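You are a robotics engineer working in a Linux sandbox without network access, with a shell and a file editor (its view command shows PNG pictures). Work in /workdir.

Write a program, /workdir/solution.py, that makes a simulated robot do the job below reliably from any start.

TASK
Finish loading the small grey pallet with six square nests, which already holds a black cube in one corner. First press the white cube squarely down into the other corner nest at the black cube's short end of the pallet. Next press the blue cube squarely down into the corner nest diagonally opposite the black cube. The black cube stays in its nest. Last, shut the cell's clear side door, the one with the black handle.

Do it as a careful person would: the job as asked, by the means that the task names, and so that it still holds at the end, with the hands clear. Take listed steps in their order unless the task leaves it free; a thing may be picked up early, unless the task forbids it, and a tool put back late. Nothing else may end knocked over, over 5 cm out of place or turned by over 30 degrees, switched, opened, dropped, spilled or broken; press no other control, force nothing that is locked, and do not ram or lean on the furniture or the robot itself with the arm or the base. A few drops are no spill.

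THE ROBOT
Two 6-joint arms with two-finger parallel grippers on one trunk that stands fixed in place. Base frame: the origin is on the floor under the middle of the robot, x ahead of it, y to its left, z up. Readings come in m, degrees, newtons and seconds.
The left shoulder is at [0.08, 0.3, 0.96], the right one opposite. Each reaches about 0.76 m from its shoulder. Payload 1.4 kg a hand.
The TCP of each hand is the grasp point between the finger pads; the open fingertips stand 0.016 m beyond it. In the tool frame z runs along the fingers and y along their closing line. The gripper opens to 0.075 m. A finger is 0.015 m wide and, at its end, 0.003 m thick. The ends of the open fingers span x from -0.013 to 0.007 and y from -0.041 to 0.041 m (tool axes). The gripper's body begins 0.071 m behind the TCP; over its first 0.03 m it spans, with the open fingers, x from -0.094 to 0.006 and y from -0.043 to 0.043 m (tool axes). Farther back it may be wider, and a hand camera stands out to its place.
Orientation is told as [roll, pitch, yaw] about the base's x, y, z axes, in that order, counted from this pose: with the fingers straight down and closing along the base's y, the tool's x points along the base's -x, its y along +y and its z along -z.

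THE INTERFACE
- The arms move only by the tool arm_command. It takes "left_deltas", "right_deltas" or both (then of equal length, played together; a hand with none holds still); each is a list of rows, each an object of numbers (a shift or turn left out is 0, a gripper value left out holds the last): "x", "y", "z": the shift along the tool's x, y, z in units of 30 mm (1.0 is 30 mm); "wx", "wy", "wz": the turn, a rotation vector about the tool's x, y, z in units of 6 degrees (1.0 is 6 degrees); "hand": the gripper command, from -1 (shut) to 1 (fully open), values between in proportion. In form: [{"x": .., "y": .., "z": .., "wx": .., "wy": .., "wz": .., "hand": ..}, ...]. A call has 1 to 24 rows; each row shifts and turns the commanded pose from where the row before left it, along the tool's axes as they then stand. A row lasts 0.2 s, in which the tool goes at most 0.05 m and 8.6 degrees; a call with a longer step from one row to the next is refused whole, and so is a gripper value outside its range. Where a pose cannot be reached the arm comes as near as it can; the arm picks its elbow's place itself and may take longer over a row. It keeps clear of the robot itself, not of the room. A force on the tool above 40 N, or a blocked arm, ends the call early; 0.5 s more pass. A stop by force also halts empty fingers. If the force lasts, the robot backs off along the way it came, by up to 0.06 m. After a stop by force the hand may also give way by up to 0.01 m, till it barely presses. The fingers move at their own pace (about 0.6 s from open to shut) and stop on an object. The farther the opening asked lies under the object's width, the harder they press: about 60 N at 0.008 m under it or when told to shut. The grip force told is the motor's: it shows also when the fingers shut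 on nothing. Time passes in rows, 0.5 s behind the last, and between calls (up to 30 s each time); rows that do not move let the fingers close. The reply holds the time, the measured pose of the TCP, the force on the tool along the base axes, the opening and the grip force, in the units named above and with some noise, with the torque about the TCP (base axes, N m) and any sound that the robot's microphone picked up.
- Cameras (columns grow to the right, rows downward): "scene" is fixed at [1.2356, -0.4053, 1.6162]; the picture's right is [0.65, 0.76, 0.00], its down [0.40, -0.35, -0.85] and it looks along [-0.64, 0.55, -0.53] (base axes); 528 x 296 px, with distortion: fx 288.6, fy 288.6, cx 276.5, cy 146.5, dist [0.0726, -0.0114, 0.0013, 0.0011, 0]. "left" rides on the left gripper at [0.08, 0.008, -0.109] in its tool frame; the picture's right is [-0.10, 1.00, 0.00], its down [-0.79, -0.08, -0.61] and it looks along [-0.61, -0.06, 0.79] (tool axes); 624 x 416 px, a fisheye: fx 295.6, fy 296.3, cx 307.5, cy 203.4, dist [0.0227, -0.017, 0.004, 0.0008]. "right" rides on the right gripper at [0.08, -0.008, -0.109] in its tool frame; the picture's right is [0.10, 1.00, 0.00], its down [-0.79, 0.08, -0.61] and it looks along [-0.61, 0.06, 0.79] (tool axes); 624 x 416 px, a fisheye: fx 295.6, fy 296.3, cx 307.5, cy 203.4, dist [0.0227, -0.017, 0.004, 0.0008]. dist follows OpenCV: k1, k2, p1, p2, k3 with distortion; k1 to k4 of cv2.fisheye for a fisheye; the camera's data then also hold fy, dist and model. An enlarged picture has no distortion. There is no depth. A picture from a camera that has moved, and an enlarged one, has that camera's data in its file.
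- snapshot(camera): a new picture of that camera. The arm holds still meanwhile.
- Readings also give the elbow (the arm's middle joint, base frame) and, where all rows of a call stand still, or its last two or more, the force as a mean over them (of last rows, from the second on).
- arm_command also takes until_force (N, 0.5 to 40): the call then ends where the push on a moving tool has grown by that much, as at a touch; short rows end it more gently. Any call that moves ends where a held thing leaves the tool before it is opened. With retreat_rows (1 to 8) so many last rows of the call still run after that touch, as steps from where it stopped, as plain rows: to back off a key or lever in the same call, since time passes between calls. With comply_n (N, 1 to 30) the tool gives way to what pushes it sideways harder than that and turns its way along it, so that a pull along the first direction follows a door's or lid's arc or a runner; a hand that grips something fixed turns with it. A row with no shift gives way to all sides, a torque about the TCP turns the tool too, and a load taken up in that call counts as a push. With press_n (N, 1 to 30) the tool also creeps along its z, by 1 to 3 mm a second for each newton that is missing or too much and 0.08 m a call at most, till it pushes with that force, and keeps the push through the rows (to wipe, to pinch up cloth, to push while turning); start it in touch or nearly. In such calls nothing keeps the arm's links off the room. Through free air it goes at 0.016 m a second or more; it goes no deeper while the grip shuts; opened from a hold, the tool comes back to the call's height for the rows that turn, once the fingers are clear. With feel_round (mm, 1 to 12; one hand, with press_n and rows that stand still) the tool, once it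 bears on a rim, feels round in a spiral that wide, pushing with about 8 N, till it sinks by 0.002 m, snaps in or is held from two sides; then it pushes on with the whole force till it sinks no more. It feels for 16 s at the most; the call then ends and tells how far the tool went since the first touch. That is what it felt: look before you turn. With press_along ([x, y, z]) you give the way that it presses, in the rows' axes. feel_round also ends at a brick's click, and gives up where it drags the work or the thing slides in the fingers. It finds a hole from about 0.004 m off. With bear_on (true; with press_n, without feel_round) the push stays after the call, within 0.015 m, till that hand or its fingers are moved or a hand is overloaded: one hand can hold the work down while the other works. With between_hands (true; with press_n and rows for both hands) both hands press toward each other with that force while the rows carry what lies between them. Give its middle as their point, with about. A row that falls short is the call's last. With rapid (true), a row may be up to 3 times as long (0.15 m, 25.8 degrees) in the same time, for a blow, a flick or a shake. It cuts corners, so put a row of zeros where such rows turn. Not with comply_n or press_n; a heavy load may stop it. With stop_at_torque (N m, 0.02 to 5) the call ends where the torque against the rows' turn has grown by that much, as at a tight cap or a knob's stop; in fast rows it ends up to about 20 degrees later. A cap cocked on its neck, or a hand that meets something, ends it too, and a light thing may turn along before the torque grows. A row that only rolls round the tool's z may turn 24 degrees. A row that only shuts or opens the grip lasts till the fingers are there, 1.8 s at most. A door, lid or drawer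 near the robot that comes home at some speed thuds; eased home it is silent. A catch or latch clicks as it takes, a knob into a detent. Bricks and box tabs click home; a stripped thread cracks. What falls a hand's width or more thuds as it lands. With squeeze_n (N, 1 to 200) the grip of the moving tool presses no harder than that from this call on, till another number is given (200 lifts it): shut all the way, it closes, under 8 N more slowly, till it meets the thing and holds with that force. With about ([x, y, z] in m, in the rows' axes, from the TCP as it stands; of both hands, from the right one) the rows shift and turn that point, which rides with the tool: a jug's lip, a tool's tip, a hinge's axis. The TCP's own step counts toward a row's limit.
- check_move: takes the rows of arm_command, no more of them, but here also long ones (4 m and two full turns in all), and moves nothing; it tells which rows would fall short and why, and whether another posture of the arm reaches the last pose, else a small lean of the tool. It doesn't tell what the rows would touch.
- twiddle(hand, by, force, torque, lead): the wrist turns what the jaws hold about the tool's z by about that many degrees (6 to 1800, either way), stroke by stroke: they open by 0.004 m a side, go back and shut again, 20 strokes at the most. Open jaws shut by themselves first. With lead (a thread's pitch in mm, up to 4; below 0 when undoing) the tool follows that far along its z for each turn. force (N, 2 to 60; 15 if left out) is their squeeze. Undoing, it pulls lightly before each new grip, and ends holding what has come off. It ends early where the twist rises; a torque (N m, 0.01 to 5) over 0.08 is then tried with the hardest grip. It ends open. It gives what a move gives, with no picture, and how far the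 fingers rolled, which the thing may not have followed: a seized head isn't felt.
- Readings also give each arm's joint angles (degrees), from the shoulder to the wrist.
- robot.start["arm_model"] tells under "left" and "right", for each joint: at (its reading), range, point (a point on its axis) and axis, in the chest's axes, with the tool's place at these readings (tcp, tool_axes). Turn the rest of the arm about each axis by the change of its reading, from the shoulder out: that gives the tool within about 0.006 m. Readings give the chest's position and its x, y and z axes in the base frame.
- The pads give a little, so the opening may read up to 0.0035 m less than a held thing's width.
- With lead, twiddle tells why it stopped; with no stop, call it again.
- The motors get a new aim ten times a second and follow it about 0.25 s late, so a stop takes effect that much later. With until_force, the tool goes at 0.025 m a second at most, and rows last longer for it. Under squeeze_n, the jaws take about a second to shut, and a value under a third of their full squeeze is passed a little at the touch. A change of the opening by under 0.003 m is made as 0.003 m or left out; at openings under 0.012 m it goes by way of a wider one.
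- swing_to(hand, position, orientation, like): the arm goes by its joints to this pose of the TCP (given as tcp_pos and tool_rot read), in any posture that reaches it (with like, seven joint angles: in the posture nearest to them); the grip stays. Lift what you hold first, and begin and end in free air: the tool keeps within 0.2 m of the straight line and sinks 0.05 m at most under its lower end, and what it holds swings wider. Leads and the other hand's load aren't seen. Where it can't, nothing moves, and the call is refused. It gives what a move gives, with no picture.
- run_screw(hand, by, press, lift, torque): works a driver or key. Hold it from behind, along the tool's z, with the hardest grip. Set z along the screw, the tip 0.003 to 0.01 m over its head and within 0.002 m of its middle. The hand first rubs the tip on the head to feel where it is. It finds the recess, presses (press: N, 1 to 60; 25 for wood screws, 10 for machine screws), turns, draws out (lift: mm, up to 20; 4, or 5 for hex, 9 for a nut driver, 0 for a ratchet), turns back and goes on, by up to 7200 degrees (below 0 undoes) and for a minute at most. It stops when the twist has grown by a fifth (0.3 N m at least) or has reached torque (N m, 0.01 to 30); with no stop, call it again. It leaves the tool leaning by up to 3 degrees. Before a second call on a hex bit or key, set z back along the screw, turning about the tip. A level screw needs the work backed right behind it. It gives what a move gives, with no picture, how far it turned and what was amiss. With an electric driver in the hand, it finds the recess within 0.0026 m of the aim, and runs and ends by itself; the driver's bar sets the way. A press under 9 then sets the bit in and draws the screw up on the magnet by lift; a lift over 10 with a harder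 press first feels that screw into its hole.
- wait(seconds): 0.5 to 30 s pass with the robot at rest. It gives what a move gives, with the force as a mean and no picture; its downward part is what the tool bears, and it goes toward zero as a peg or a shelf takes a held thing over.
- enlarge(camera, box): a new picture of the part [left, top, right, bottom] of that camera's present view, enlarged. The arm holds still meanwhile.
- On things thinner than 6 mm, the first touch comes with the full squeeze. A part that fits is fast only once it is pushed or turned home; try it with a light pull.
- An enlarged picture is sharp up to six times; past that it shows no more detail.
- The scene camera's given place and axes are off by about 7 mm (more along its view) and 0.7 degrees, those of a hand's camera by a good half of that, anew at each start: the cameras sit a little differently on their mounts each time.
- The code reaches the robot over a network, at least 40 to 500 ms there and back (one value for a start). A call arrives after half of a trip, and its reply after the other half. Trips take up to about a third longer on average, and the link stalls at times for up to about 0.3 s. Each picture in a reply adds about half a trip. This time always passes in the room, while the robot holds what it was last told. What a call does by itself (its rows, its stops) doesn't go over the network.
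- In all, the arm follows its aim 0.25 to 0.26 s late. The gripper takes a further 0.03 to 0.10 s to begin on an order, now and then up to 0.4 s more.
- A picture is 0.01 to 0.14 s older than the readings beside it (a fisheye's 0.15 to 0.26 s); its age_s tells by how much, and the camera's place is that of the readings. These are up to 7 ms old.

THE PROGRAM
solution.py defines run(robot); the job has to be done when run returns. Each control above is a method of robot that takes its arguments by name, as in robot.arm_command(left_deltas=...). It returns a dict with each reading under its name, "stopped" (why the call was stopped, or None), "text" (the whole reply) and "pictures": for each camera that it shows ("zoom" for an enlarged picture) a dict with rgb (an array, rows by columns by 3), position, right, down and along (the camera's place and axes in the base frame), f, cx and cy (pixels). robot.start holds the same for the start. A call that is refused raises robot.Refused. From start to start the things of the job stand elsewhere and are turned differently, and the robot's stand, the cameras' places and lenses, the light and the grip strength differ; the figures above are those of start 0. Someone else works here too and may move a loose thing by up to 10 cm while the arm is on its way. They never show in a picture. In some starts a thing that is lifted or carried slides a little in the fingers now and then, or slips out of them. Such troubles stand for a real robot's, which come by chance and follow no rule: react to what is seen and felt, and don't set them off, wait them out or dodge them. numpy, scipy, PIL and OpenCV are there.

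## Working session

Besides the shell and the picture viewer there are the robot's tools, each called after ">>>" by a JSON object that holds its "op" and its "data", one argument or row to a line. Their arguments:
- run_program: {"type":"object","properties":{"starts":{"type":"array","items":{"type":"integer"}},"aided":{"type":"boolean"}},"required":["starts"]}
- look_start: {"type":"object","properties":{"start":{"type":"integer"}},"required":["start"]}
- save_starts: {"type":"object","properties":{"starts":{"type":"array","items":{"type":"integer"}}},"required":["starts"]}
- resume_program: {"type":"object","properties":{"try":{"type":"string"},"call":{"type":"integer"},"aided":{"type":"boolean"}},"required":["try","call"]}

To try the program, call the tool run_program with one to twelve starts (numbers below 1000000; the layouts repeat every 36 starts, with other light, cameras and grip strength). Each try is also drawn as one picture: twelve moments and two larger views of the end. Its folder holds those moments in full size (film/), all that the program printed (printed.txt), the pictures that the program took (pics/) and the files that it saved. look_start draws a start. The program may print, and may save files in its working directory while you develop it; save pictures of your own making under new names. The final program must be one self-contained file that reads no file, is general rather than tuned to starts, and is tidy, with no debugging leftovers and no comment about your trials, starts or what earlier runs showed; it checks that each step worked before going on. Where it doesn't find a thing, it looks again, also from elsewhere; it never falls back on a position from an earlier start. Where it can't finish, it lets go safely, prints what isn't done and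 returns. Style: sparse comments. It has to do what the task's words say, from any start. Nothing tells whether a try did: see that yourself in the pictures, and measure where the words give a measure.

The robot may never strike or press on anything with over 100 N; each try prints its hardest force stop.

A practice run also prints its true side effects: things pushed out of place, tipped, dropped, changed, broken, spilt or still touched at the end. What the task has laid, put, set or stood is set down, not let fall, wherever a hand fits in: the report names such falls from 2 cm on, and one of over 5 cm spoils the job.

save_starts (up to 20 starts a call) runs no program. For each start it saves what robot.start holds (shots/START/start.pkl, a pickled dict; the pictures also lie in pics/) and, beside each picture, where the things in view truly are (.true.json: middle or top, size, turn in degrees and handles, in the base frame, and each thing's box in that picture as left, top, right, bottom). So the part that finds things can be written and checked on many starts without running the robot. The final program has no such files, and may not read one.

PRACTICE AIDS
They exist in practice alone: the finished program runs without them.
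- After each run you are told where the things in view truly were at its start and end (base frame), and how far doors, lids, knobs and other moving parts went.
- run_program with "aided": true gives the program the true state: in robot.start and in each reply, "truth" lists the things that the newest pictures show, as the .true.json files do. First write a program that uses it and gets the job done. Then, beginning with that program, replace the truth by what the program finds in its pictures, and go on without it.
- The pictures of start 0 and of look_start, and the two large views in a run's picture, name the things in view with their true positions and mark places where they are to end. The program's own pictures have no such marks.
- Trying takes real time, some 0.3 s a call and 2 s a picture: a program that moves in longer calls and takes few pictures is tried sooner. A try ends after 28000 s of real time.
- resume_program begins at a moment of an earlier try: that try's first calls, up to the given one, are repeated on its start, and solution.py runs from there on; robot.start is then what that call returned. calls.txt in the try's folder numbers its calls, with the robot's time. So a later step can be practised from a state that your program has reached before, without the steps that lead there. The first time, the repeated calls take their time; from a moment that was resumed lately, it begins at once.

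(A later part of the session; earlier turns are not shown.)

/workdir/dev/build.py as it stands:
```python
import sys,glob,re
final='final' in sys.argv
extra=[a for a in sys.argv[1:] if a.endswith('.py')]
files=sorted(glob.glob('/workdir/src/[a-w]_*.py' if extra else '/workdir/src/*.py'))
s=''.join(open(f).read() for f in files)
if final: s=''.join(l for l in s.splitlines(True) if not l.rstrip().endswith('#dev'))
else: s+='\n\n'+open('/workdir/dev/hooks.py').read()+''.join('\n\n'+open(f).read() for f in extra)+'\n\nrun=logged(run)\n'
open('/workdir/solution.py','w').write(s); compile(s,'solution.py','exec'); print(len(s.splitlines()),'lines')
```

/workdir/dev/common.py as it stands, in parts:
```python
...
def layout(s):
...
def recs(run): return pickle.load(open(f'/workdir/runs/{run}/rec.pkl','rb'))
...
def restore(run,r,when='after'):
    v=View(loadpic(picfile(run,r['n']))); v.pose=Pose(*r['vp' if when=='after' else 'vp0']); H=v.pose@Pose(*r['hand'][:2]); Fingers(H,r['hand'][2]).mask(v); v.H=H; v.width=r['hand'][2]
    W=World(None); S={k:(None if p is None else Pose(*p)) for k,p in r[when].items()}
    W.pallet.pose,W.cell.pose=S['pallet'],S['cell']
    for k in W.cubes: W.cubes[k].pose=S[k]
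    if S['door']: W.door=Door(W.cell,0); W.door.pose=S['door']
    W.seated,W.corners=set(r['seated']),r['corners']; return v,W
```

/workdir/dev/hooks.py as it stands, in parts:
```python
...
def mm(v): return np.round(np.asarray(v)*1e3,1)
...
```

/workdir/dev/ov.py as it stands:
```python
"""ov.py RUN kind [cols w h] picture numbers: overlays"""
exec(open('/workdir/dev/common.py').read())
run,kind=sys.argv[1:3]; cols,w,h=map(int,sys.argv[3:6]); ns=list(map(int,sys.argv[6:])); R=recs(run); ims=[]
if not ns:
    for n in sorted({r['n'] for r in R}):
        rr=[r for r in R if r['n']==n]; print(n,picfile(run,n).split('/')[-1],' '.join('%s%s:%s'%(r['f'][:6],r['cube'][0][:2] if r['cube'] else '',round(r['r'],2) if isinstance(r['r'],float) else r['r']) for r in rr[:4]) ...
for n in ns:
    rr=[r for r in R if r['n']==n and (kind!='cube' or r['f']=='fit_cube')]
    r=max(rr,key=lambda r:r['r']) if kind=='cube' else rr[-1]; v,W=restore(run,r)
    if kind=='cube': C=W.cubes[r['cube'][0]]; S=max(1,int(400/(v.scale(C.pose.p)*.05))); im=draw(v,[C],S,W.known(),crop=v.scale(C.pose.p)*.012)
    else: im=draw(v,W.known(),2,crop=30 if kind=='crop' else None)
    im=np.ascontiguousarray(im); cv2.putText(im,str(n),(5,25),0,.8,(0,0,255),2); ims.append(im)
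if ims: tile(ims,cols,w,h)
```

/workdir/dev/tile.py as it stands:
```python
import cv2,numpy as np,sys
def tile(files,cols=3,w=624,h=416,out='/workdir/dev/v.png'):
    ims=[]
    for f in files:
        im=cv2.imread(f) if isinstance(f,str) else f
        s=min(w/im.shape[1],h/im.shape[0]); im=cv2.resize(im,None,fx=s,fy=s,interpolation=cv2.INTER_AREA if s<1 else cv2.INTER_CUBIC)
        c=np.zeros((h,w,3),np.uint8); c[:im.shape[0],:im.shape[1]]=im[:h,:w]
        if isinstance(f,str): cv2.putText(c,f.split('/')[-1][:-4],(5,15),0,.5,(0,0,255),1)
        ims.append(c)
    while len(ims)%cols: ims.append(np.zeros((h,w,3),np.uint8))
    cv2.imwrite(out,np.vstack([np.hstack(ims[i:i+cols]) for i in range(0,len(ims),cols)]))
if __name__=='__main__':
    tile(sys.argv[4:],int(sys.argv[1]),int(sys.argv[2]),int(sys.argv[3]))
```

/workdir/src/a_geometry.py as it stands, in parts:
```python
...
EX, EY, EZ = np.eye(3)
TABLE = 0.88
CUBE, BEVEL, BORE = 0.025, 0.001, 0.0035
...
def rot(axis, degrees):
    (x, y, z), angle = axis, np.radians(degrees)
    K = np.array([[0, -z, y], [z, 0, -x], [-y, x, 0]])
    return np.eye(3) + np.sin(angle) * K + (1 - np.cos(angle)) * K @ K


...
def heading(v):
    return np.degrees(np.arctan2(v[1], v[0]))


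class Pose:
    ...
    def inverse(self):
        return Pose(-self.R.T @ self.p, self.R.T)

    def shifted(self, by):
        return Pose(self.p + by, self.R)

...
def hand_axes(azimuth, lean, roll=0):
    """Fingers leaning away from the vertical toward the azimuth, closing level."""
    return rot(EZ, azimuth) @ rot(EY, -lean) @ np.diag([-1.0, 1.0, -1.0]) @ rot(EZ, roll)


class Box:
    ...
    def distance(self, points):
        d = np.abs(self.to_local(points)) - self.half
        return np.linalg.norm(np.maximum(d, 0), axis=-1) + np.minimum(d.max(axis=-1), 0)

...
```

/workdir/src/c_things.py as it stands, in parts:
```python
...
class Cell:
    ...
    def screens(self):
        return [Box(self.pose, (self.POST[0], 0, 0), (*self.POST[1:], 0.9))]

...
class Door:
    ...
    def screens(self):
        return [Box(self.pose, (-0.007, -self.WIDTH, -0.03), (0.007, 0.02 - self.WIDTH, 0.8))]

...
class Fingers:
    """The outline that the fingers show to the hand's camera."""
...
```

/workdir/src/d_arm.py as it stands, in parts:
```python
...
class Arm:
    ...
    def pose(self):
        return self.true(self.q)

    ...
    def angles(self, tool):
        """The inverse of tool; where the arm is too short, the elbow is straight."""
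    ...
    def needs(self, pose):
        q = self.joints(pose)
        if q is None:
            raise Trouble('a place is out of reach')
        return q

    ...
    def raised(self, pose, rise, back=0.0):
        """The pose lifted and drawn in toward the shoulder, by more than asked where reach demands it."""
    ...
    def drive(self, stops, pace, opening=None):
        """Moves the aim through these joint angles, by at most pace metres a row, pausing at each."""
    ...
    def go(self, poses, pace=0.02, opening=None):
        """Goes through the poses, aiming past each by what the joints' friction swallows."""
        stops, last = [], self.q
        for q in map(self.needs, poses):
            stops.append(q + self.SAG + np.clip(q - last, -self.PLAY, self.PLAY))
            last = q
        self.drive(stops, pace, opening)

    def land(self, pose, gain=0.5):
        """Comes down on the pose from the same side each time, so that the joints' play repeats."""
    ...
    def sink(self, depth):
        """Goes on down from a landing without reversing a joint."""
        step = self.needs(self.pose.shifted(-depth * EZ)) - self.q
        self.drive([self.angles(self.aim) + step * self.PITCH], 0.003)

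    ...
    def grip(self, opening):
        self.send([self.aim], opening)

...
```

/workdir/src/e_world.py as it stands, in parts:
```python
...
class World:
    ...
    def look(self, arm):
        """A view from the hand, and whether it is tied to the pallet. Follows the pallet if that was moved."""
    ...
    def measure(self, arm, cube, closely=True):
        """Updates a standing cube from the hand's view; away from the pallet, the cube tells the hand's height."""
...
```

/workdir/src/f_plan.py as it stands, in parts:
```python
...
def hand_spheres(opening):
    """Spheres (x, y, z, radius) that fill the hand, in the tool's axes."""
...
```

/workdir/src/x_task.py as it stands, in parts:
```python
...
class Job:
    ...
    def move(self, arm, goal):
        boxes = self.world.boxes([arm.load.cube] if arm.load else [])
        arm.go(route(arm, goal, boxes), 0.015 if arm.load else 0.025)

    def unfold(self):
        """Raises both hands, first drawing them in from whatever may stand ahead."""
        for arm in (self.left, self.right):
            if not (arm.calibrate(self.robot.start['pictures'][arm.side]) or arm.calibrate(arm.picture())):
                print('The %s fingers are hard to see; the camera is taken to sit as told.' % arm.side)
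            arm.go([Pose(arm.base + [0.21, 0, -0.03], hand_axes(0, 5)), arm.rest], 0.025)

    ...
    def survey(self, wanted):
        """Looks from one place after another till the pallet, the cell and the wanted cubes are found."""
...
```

```bash
cd /workdir && ls dev; ls runs | tr '\n' ' '; head -c 1500 dev/x[0-9]*.py | head -150
```

```text
build.py
cam.py
common.py
e1.py
e2.py
e3.py
f0.py
f1.py
f2.py
feas.py
hooks.py
kin.py
lg.py
lib0.py
lib1.py
m0.png
m1.png
m2.png
mont.py
n.sh
ov.py
s.py
shape.py
snapto.py
sub.py
summ.py
summ2.py
t1.py
t10.py
t11.py
t12.py
t13.py
t14.py
t15.py
t16.py
t17.py
t18.py
t2.py
t3.py
t4.py
t5.py
t6.py
t7.py
t8.py
t9.py
tile.py
v.png
v1.png
x0.py
x1.py
x2.py
x3.py
x4.py
002_start1 004_start0 005_start0 006_start0 007_start0 008_start0 008_start16 008_start18 008_start2 008_start25 008_start28 009_start20 010_start20 011_start20 012_start20 013_start20 014_start20 015_start20 016_start20 017_start13 017_start18 017_start2 017_start20 018_start20 019_start20 020_start13 021_start1 021_start16 021_start25 022_start1 022_start22 022_start25 022_start28 022_start8 022_start9 ==> dev/x0.py <==
LOCKS=[]
def true_things(robot):
    T=robot.start['truth']; pal=[t for t in T if t['name']=='cube pallet'][0]
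    cubes=sorted([t for t in T if t['name']=='cube' and t['centre'][2]<.894],key=lambda t:-t['centre'][1])
    P=Pallet(flat(pal['centre'][:2]+[.88],pal['yaw'])); door=[t for t in T if 'door' in t['name']][0]
    return P,Cube('black',P.seat((-1,1))),Cube('white',flat(cubes[0]['centre'][:2]+[.8925],cubes[0]['yaw'])),Cube('blue',flat(cubes[-1]['centre'][:2]+[.8925],cubes[-1]['yaw'])),flat(door['pivot'],-45)
def show(A,tag):
    T=A.pose; z=T.R[:,2]
    note('%-8s'%tag,'tcp',mm(T.p),'az %.1f lean %.1f roll %.1f'%(heading(T.R[:,1])-90,np.degrees(np.arccos(-z[2])),np.degrees(np.arcsin(T.R[2,1]))),'F',A.force,'aim',mm(A.aim.p-A.read.p),'w',mm(A.width),A.reading[A.side+'_finger_force'])
def lock(A,P,K,others,span=.02,shift=.006,spin=3):
    v=A.snapshot(); F=Freedom(v,shift,spin,A.pose.p); sc=v.scale(P.pose.p); old=A.pose
    a=snap_to(v,[P,K],F,span*sc,max(2,round(.0012*sc)),(-6,-3,0,3,6) if spin>1 else (0,),(.9,.95,1,1.05,1.1) if spin>1 else (1,),others=others); sh=fit(v,[P,K],[F],.003*sc,others)
    if sh[0]>.5: A.learn(v.pose@A.eye.inverse())
    note('   lock %.2f'%a,np.round(sh,2),'d',mm(A.pose.p-old.p),deg(A.pose.R@old.R.T),); LOCKS.append((A.side,A.angles(A.read),A.pose.p,A.pose.R,sh[0]))
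    assert sh[0]>.5
    return v
def settle(A,T,tol=(.0007,.0007,.0015),n=4,pace=.01):
    for i in range(n):
        A.go(T,pace); e=A.pose.p-T.p
        note('   settle',mm(e),d
==> dev/x1.py <==
def run(robot):
    P,K,W,B,cell=true_things(robot); A=Arm(robot,'right'); oth=[W,B]
    v=lookout(A,P,K,oth); fitcube(v,W,[P,K],[.003,.003,0],[0,0,3])
    for C,corner,lean in ((W,(-1,-1),42),):
        az=35+wrap(C.pose.yaw-35,90); R=hand_axes(az,lean); ahead=rot(EZ,az)@EX
        G=Pose(C.pose.p+.013*EZ-.006*ahead,R)
        A.go(G.shifted(.045*EZ-.03*ahead),opening=.05); show(A,'pre'); v=lock(A,P,K,oth); fitcube(v,C,[P,K],[.003,.003,0],[0,0,3])
        az=35+wrap(C.pose.yaw-35,90); R=hand_axes(az,lean); G=Pose(C.pose.p+.013*EZ-.006*ahead,R)
        settle(A,G.shifted(.012*EZ)); v=lock(A,P,K,oth,.008,.002,1); fitcube(v,C,[P,K],[.003,.003,0],[0,0,3])
        G=Pose(C.pose.p+.013*EZ-.006*ahead,R); settle(A,G); show(A,'grasp'); v=lock(A,P,K,oth,.008,.002,1); fitcube(v,C,[P,K],[.003,.003,0],[0,0,3])
        A.grip(0); show(A,'shut'); v=lock(A,P,K,oth,.008,.002,1); fitcube(v,C,[P,K],[.003,.003,.001],[2,2,3])
        held=A.pose.inverse()@C.pose; note('held',mm(held.p))
        A.go(A.pose.shifted(.02*EZ),.01); show(A,'lift'); C.pose=A.pose@held
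        v=lock(A,P,K,oth,.008,.002,1); C.pose=A.pose@held; fitcube(v,C,[P,K],.001,2); held=A.pose.inverse()@C.pose; note('held',mm(held.p))
        S=P.seat(corner); S=flat(S.p,S.yaw+90*round((C.pose.yaw-az+45-S.yaw)/90))
        A.go(A.pose.shifted(.01*EZ-.07*unit([1,1,0])))
        for h in (.022,.012,.011):
            settle(A,S.shifted(h*EZ)@held.inverse()); C.pose=A.pose@held; show(A,'over')
            v=lock(A,P,K,oth,.008,.002,1
==> dev/x2.py <==
def run(robot):
    P,K,W,B,cell=true_things(robot); A=Arm(robot,'right'); oth=[W,B]
    v=lookout(A,P,K,oth); S=P.seat((-1,-1))
    A.go(Pose(S.p+[-.02,-.02,.07],hand_axes(45,42))); lock(A,P,K,oth)
    def rec(tag,look=False):
        q=A.angles(A.read); out=[tag,'dq',(q-rec.q).round(2),'lead',(A.angles(A.aim)-q).round(2),'dp',mm(A.read.p-rec.p)]; rec.q=q; rec.p=A.read.p
        if look:
            o=A.offset; lock(A,P,K,oth,.006,.002,1); NOTES.pop(); out+=['doff',mm(A.offset-o)]
        note(*out)
    rec.q=A.angles(A.read); rec.p=A.read.p; rec('0')
    def wait(t): A.reading=robot.wait(seconds=t)
    wait(.5); rec('w'); wait(2); rec('w',1)
    def step(j,d,look=False):
        A.send([A.tool(A.angles(A.aim)+d*np.eye(6)[j])]); rec('j%d%+.2f'%(j,d),look)
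    for d in (.15,)*5+(-.15,)*7: step(0,d,1)
    wait(2); rec('w')
    for d in (.4,)*4+(-.4,)*7: step(1,d,1)
    wait(2); rec('w')
    for d in (.3,)*4+(-.3,)*6: step(2,d,1)

==> dev/x3.py <==
def run(robot):
    P,K,W,B,cell=true_things(robot); A=Arm(robot,'right'); oth=[W,B]
    v=lookout(A,P,K,oth); fitcube(v,W,[P,K],[.003,.003,0],[0,0,3]); fitcube(v,B,[P,K],[.003,.003,0],[0,0,3])
    for C,corner,lean,nat,mis in ((W,(-1,-1),42,35,0),(B,(1,-1),52,10,-25)):
        def grasp():
            az=nat+wrap(C.pose.yaw-nat,90)+mis; ahead=rot(EZ,az)@EX
            return Pose(C.pose.p+.013*EZ-.004*ahead,hand_axes(az,lean)),ahead,az
        G,ahead,az=grasp()
        A.go([G.shifted(.055*EZ-.03*ahead)],opening=.05); show(A,'pre'); v=lock(A,P,K,oth); fitcube(v,C,[P,K],[.003,.003,0],[0,0,3])
        G,ahead,az=grasp(); A.land(G.shifted(.016*EZ)); v=lock(A,P,K,oth,.008,.003,1); fitcube(v,C,[P,K],[.003,.003,0],[0,0,3]); note('E',mm(A.pose.p-G.p))
        for i in range(2):
            G,ahead,az=grasp(); A.land(G); v=lock(A,P,K,oth,.008,.002,1); fitcube(v,C,[P,K],[.003,.003,0],[0,0,3]); note('E',mm(A.pose.p-G.p),deg(A.pose.R@G.R.T))
        A.grip(0); show(A,'shut'); v=lock(A,P,K,oth,.008,.002,1)
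        if mis:
            best=[]
            p0=C.pose
            for y in range(-30,11,5):
                C.pose=p0.turned(rot(EZ,y),p0.p); best.append((fitcube(v,C,[P,K],[.003,.003,.001],[1,1,3]),C.pose)); NOTES.pop()
            C.pose=max(best,key=lambda b:b[0])[1]; note('turned',deg(C.pose.R@p0.R.T),max(b[0] for b in best))
        fitcube(v,C,[P,K],[.003,.003,.001],[2,2,3])
        held=A.pose.inverse()@C.pose; note('held',mm(held.p))
        A.go([A.pose.shifted(.025*EZ)]
==> dev/x4.py <==
def run(robot):
    A=Arm(robot,'right'); print([k for k in robot.start if k not in('pictures','text')])
    def probe(tag):
        base=A.aim; out=[]
        q0=A.angles(base)
        for s in (1,-1,1,-1):
            A.drive([q0+s*3,q0],.02); out.append(A.q-q0)
        print(tag,np.round(np.mean(out,0),2),'half',np.round((out[0]-out[1])/2,2))
    A.go([Pose(A.base+[.21,0,-.03],hand_axes(0,5)),A.rest]); probe('initial')
    def swing(P):
        e=Rotation.from_matrix(P.R@hand_axes(0,0).T).as_euler('xyz',degrees=True); like=A.last['right_joint angles']
        r=robot.swing_to(hand='right',position=[float(x) for x in P.p],orientation=[float(x) for x in e],like=list(like)); A.take_reading(r); A.aim=P; print('swing',r['stopped'],np.round(A.q-A.angles(P),2),r['time_s'])
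    A.last=LOG[-1][3]; swing(A.aim); probe('after swing')
    P=Pose([.56,-.33,.93],hand_axes(0,35)); A.go([P]); probe('table')
    try: A.drive([A.angles(P.shifted([0,0,-.17]))],.01)
    except Trouble as t: print(t)
    print('z',A.read.p, LOG[-1][3]['right_wrist_force'])
    A.go([P]); probe('after stop')
    A.last=LOG[-1][3]; swing(A.aim); probe('after swing')
```

```bash
cd /workdir && python3 - <<'E'
exec(open('/workdir/dev/common.py').read())
np.set_printoptions(precision=1,suppress=True,linewidth=220)
for run,ns in (('021_start1',(5,7,8)),):
  R=recs(run)
  for r in R:
    if r['f']=='lock' and r['n'] in ns:
        v,W=restore(run,r); Hi=v.H.inverse(); print(r['n'],v.width)
        for c in ((.015,0),(-.015,0),(.015,.03)):
            print('  corner',c,[Hi(W.cell.pose([c[0],c[1],z]))*1e3 for z in (.08,.12,.15,.18)])
        sp=hand_spheres(round(v.width,3)); d=W.cell.screens()[0].distance(v.H(sp[:,:3]))-sp[:,3]; print(d.min()*1e3,sp[d.argmin()]*1e3)
E
python3 - <<'E'
import cv2,glob
f=sorted(glob.glob('/workdir/runs/021_start1/film/*.png')); im=cv2.imread(f[2]); print(im.shape)
E
python3 dev/ov.py 021_start1 full 2 624 416 5 7
```

```text
5 0.0456
  corner (0.015, 0) [array([-26.6,  23.3,  18.3]), array([-61. ,  24.4,  -2.1]), array([-86.8,  25.2, -17.4]), array([-112.6,   26. ,  -32.7])]
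  corner (-0.015, 0) [array([-14.1,  41.7,  -1.9]), array([-48.5,  42.8, -22.2]), array([-74.3,  43.6, -37.5]), array([-100.1,   44.4,  -52.8])]
  corner (0.015, 0.03) [array([-35.4,  47. ,  34.4]), array([-69.8,  48. ,  14. ]), array([-95.6,  48.8,  -1.2]), array([-121.4,   49.6,  -16.5])]
4.359775552979131 [-9.8 25.9 15.5  0. ]
7 0.0456
  corner (0.015, 0) [array([-27.1,  22.1,  17.9]), array([-61.4,  23.3,  -2.7]), array([-87.2,  24.2, -18.1]), array([-112.9,   25.1,  -33.5])]
  corner (-0.015, 0) [array([-14.8,  41.2,  -1.6]), array([-49.1,  42.4, -22.2]), array([-74.8,  43.4, -37.6]), array([-100.5,   44.3,  -53. ])]
  corner (0.015, 0.03) [array([-36.4,  45.2,  34.7]), array([-70.7,  46.4,  14.1]), array([-96.4,  47.3,  -1.3]), array([-122.1,   48.2,  -16.7])]
3.705776958285903 [-9.8 25.9 15.5  0. ]
8 0.0456
  corner (0.015, 0) [array([-27.3,  23.9,  18.1]), array([-61.6,  25. ,  -2.4]), array([-87.4,  25.8, -17.8]), array([-113.1,   26.5,  -33.1])]
  corner (-0.015, 0) [array([-14.9,  42.7,  -1.7]), array([-49.2,  43.7, -22.2]), array([-75. ,  44.5, -37.6]), array([-100.7,   45.3,  -53. ])]
  corner (0.015, 0.03) [array([-36.4,  47.3,  34.6]), array([-70.8,  48.4,  14.1]), array([-96.5,  49.1,  -1.3]), array([-122.2,   49.9,  -16.7])]
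5.212144834417301 [-9.8 25.9 15.5  0. ]
(400, 640, 3)
```

View /workdir/dev/v.png

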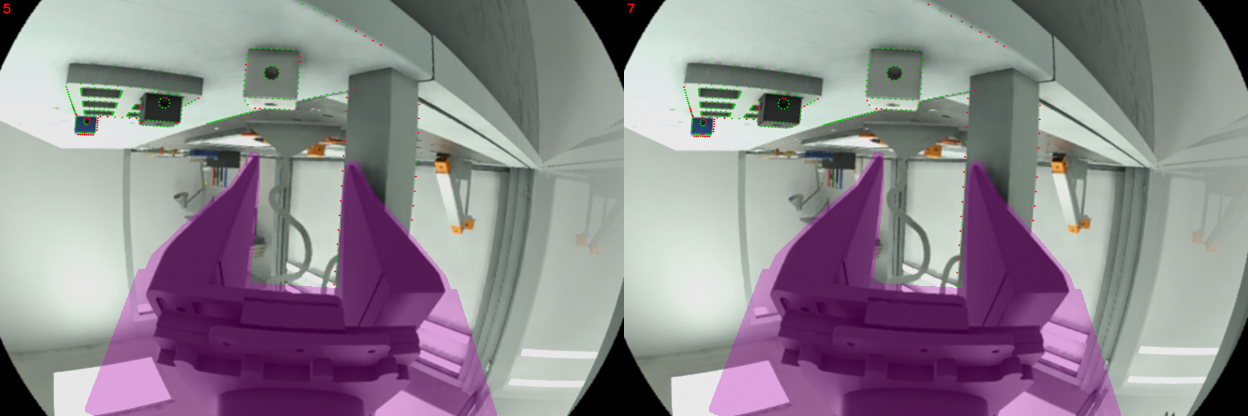

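```bash
cd /workdir && python3 - <<'E'
exec(open('/workdir/dev/common.py').read())
for s in (20,35,34,13):
    L=layout(s); Ci=L['cell'].inverse(); print(s,mm(L['cell'].p),[ (k,mm(Ci(L[k].p))[:2],round(L[k].yaw)) for k in ('pal','white','blue')])
E
cat > dev/x5.py <<'E'
def run(robot):
    J=Job(robot); W=J.world; A=J.right; J.unfold(); J.survey(list(W.cubes.values())); C=W.cell.pose
    # A: camera against the bench
    R=hand_axes(25,72); cam=C([.075,-.19,.05]); P=Pose(cam-R@A.eye.p,R)
    A.go([P.shifted(.06*EZ),P]); W.look(A)
    for h in np.arange(.03,-.025,-.004):
        A.go([P.shifted((h-.05)*EZ)],.004)
        c=(A.pose@A.eye).p; print('A %.0f cam %.1f lag %.1f'%(h*1e3,(c[2]-TABLE)*1e3,(A.read.p-A.aim.p)[2]*1e3),A.force,np.round(A.q-A.angles(A.aim),1))
        if c[2]-TABLE-h>.014: break
    A.go([P.shifted(.06*EZ)])
    # B: the body against the post
    for w,depth in ((.046,-.08),(.075,-.08),(.03,-.08)):
        R=hand_axes(45,80); P=Pose(C([.015+.085,0,.13]),R); P=P.shifted(C.R[:,1]*(.012-depth)*0+C.R[:,1]*.0)
        break
    B=W.cubes['blue']
    # C: slide the blue cube by its top
    for roll,lean in ((0,55),):
        A.grip(0); az=heading(B.pose.p-A.base); R=hand_axes(az,lean,roll); tip=np.array([Fingers.face,0,Fingers.tip])
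        P=Pose(B.pose.p+CUBE/2*EZ-R@tip,R); J.move(A,A.raised(P,.03,.01)); W.measure(A,B,False); p0=B.pose
        P=Pose(B.pose.p+CUBE/2*EZ-R@tip,R)
        for i in range(2): A.land(P.shifted(.006*EZ)); W.measure(A,B,False); print('C hover',mm(A.pose.p-P.p))
        A.sink(.012); print('C down',mm(A.pose.p-P.p),A.force)
        back=-rot(EZ,az)[:,0]
        for d in (.01,.02,.03):
            A.drive([A.needs(P.shifted(d*back-.008*EZ))+A.SAG+A.trim],.003); B.pose=B.pose.shifted(.01*back); W.measure(A,B,False); print('C',mm(A.pose.p-P.p),'cube',mm(B.pose.p-p0.p),round(B.pose.yaw-p0.yaw,1),A.force)
        A.go([A.raised(A.pose,.04)])
E
python3 dev/build.py src/x_task.py dev/x5.py
```

```text
20 [577.5  75.5 880. ] [('pal', array([ 140.7, -101.9]), -45), ('white', array([ 41. , -57.3]), 34), ('blue', array([ 321. , -143.6]), 105)]
35 [577.5  75.5 880. ] [('pal', array([ 143.5, -101.9]), -45), ('white', array([ 24. , -33.3]), 3), ('blue', array([ 277.9, -144.3]), -72)]
34 [577.5 146.5 880. ] [('pal', array([ 136.5, -101.9]), -45), ('white', array([ 52.3, -10.6]), -59), ('blue', array([ 343.7, -125.2]), -167)]
13 [577.5  75.5 880. ] [('pal', array([ 142.1, -101.9]), -45), ('white', array([  34.6, -101.9]), -47), ('blue', array([ 338. , -146.4]), -82)]
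1721 lines
```

```bash
cd /workdir; ls; ls dev src; wc -l src/*; cat dev/x5.py
```

```text
dev
pics
runs
shots
solution.py
src
start0
dev:
build.py
cam.py
common.py
e1.py
e2.py
e3.py
f0.py
f1.py
f2.py
feas.py
hooks.py
kin.py
lg.py
lib0.py
lib1.py
m0.png
m1.png
m2.png
mont.py
n.sh
ov.py
s.py
shape.py
snapto.py
sub.py
summ.py
summ2.py
t1.py
t10.py
t11.py
t12.py
t13.py
t14.py
t15.py
t16.py
t17.py
t18.py
t2.py
t3.py
t4.py
t5.py
t6.py
t7.py
t8.py
t9.py
tile.py
v.png
v1.png
x0.py
x1.py
x2.py
x3.py
x4.py
x5.py

src:
a_geometry.py
b_vision.py
c_things.py
d_arm.py
e_world.py
f_plan.py
x_task.py
  103 src/a_geometry.py
  263 src/b_vision.py
  218 src/c_things.py
  230 src/d_arm.py
  284 src/e_world.py
  238 src/f_plan.py
  308 src/x_task.py
 1644 total
def run(robot):
    J=Job(robot); W=J.world; A=J.right; J.unfold(); J.survey(list(W.cubes.values())); C=W.cell.pose
    # A: camera against the bench
    R=hand_axes(25,72); cam=C([.075,-.19,.05]); P=Pose(cam-R@A.eye.p,R)
    A.go([P.shifted(.06*EZ),P]); W.look(A)
    for h in np.arange(.03,-.025,-.004):
        A.go([P.shifted((h-.05)*EZ)],.004)
        c=(A.pose@A.eye).p; print('A %.0f cam %.1f lag %.1f'%(h*1e3,(c[2]-TABLE)*1e3,(A.read.p-A.aim.p)[2]*1e3),A.force,np.round(A.q-A.angles(A.aim),1))
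        if c[2]-TABLE-h>.014: break
    A.go([P.shifted(.06*EZ)])
    # B: the body against the post
    for w,depth in ((.046,-.08),(.075,-.08),(.03,-.08)):
        R=hand_axes(45,80); P=Pose(C([.015+.085,0,.13]),R); P=P.shifted(C.R[:,1]*(.012-depth)*0+C.R[:,1]*.0)
        break
    B=W.cubes['blue']
    # C: slide the blue cube by its top
    for roll,lean in ((0,55),):
        A.grip(0); az=heading(B.pose.p-A.base); R=hand_axes(az,lean,roll); tip=np.array([Fingers.face,0,Fingers.tip])
        P=Pose(B.pose.p+CUBE/2*EZ-R@tip,R); J.move(A,A.raised(P,.03,.01)); W.measure(A,B,False); p0=B.pose
        P=Pose(B.pose.p+CUBE/2*EZ-R@tip,R)
        for i in range(2): A.land(P.shifted(.006*EZ)); W.measure(A,B,False); print('C hover',mm(A.pose.p-P.p))
        A.sink(.012); print('C down',mm(A.pose.p-P.p),A.force)
        back=-rot(EZ,az)[:,0]
        for d in (.01,.02,.03):
            A.drive([A.needs(P.shifted(d*back-.008*EZ))+A.SAG+A.trim],.003); B.pose=B.pose.shifted(.01*back); W.measure(A,B,False); print('C',mm(A.pose.p-P.p),'cube',mm(B.pose.p-p0.p),round(B.pose.yaw-p0.yaw,1),A.force)
        A.go([A.raised(A.pose,.04)])
```

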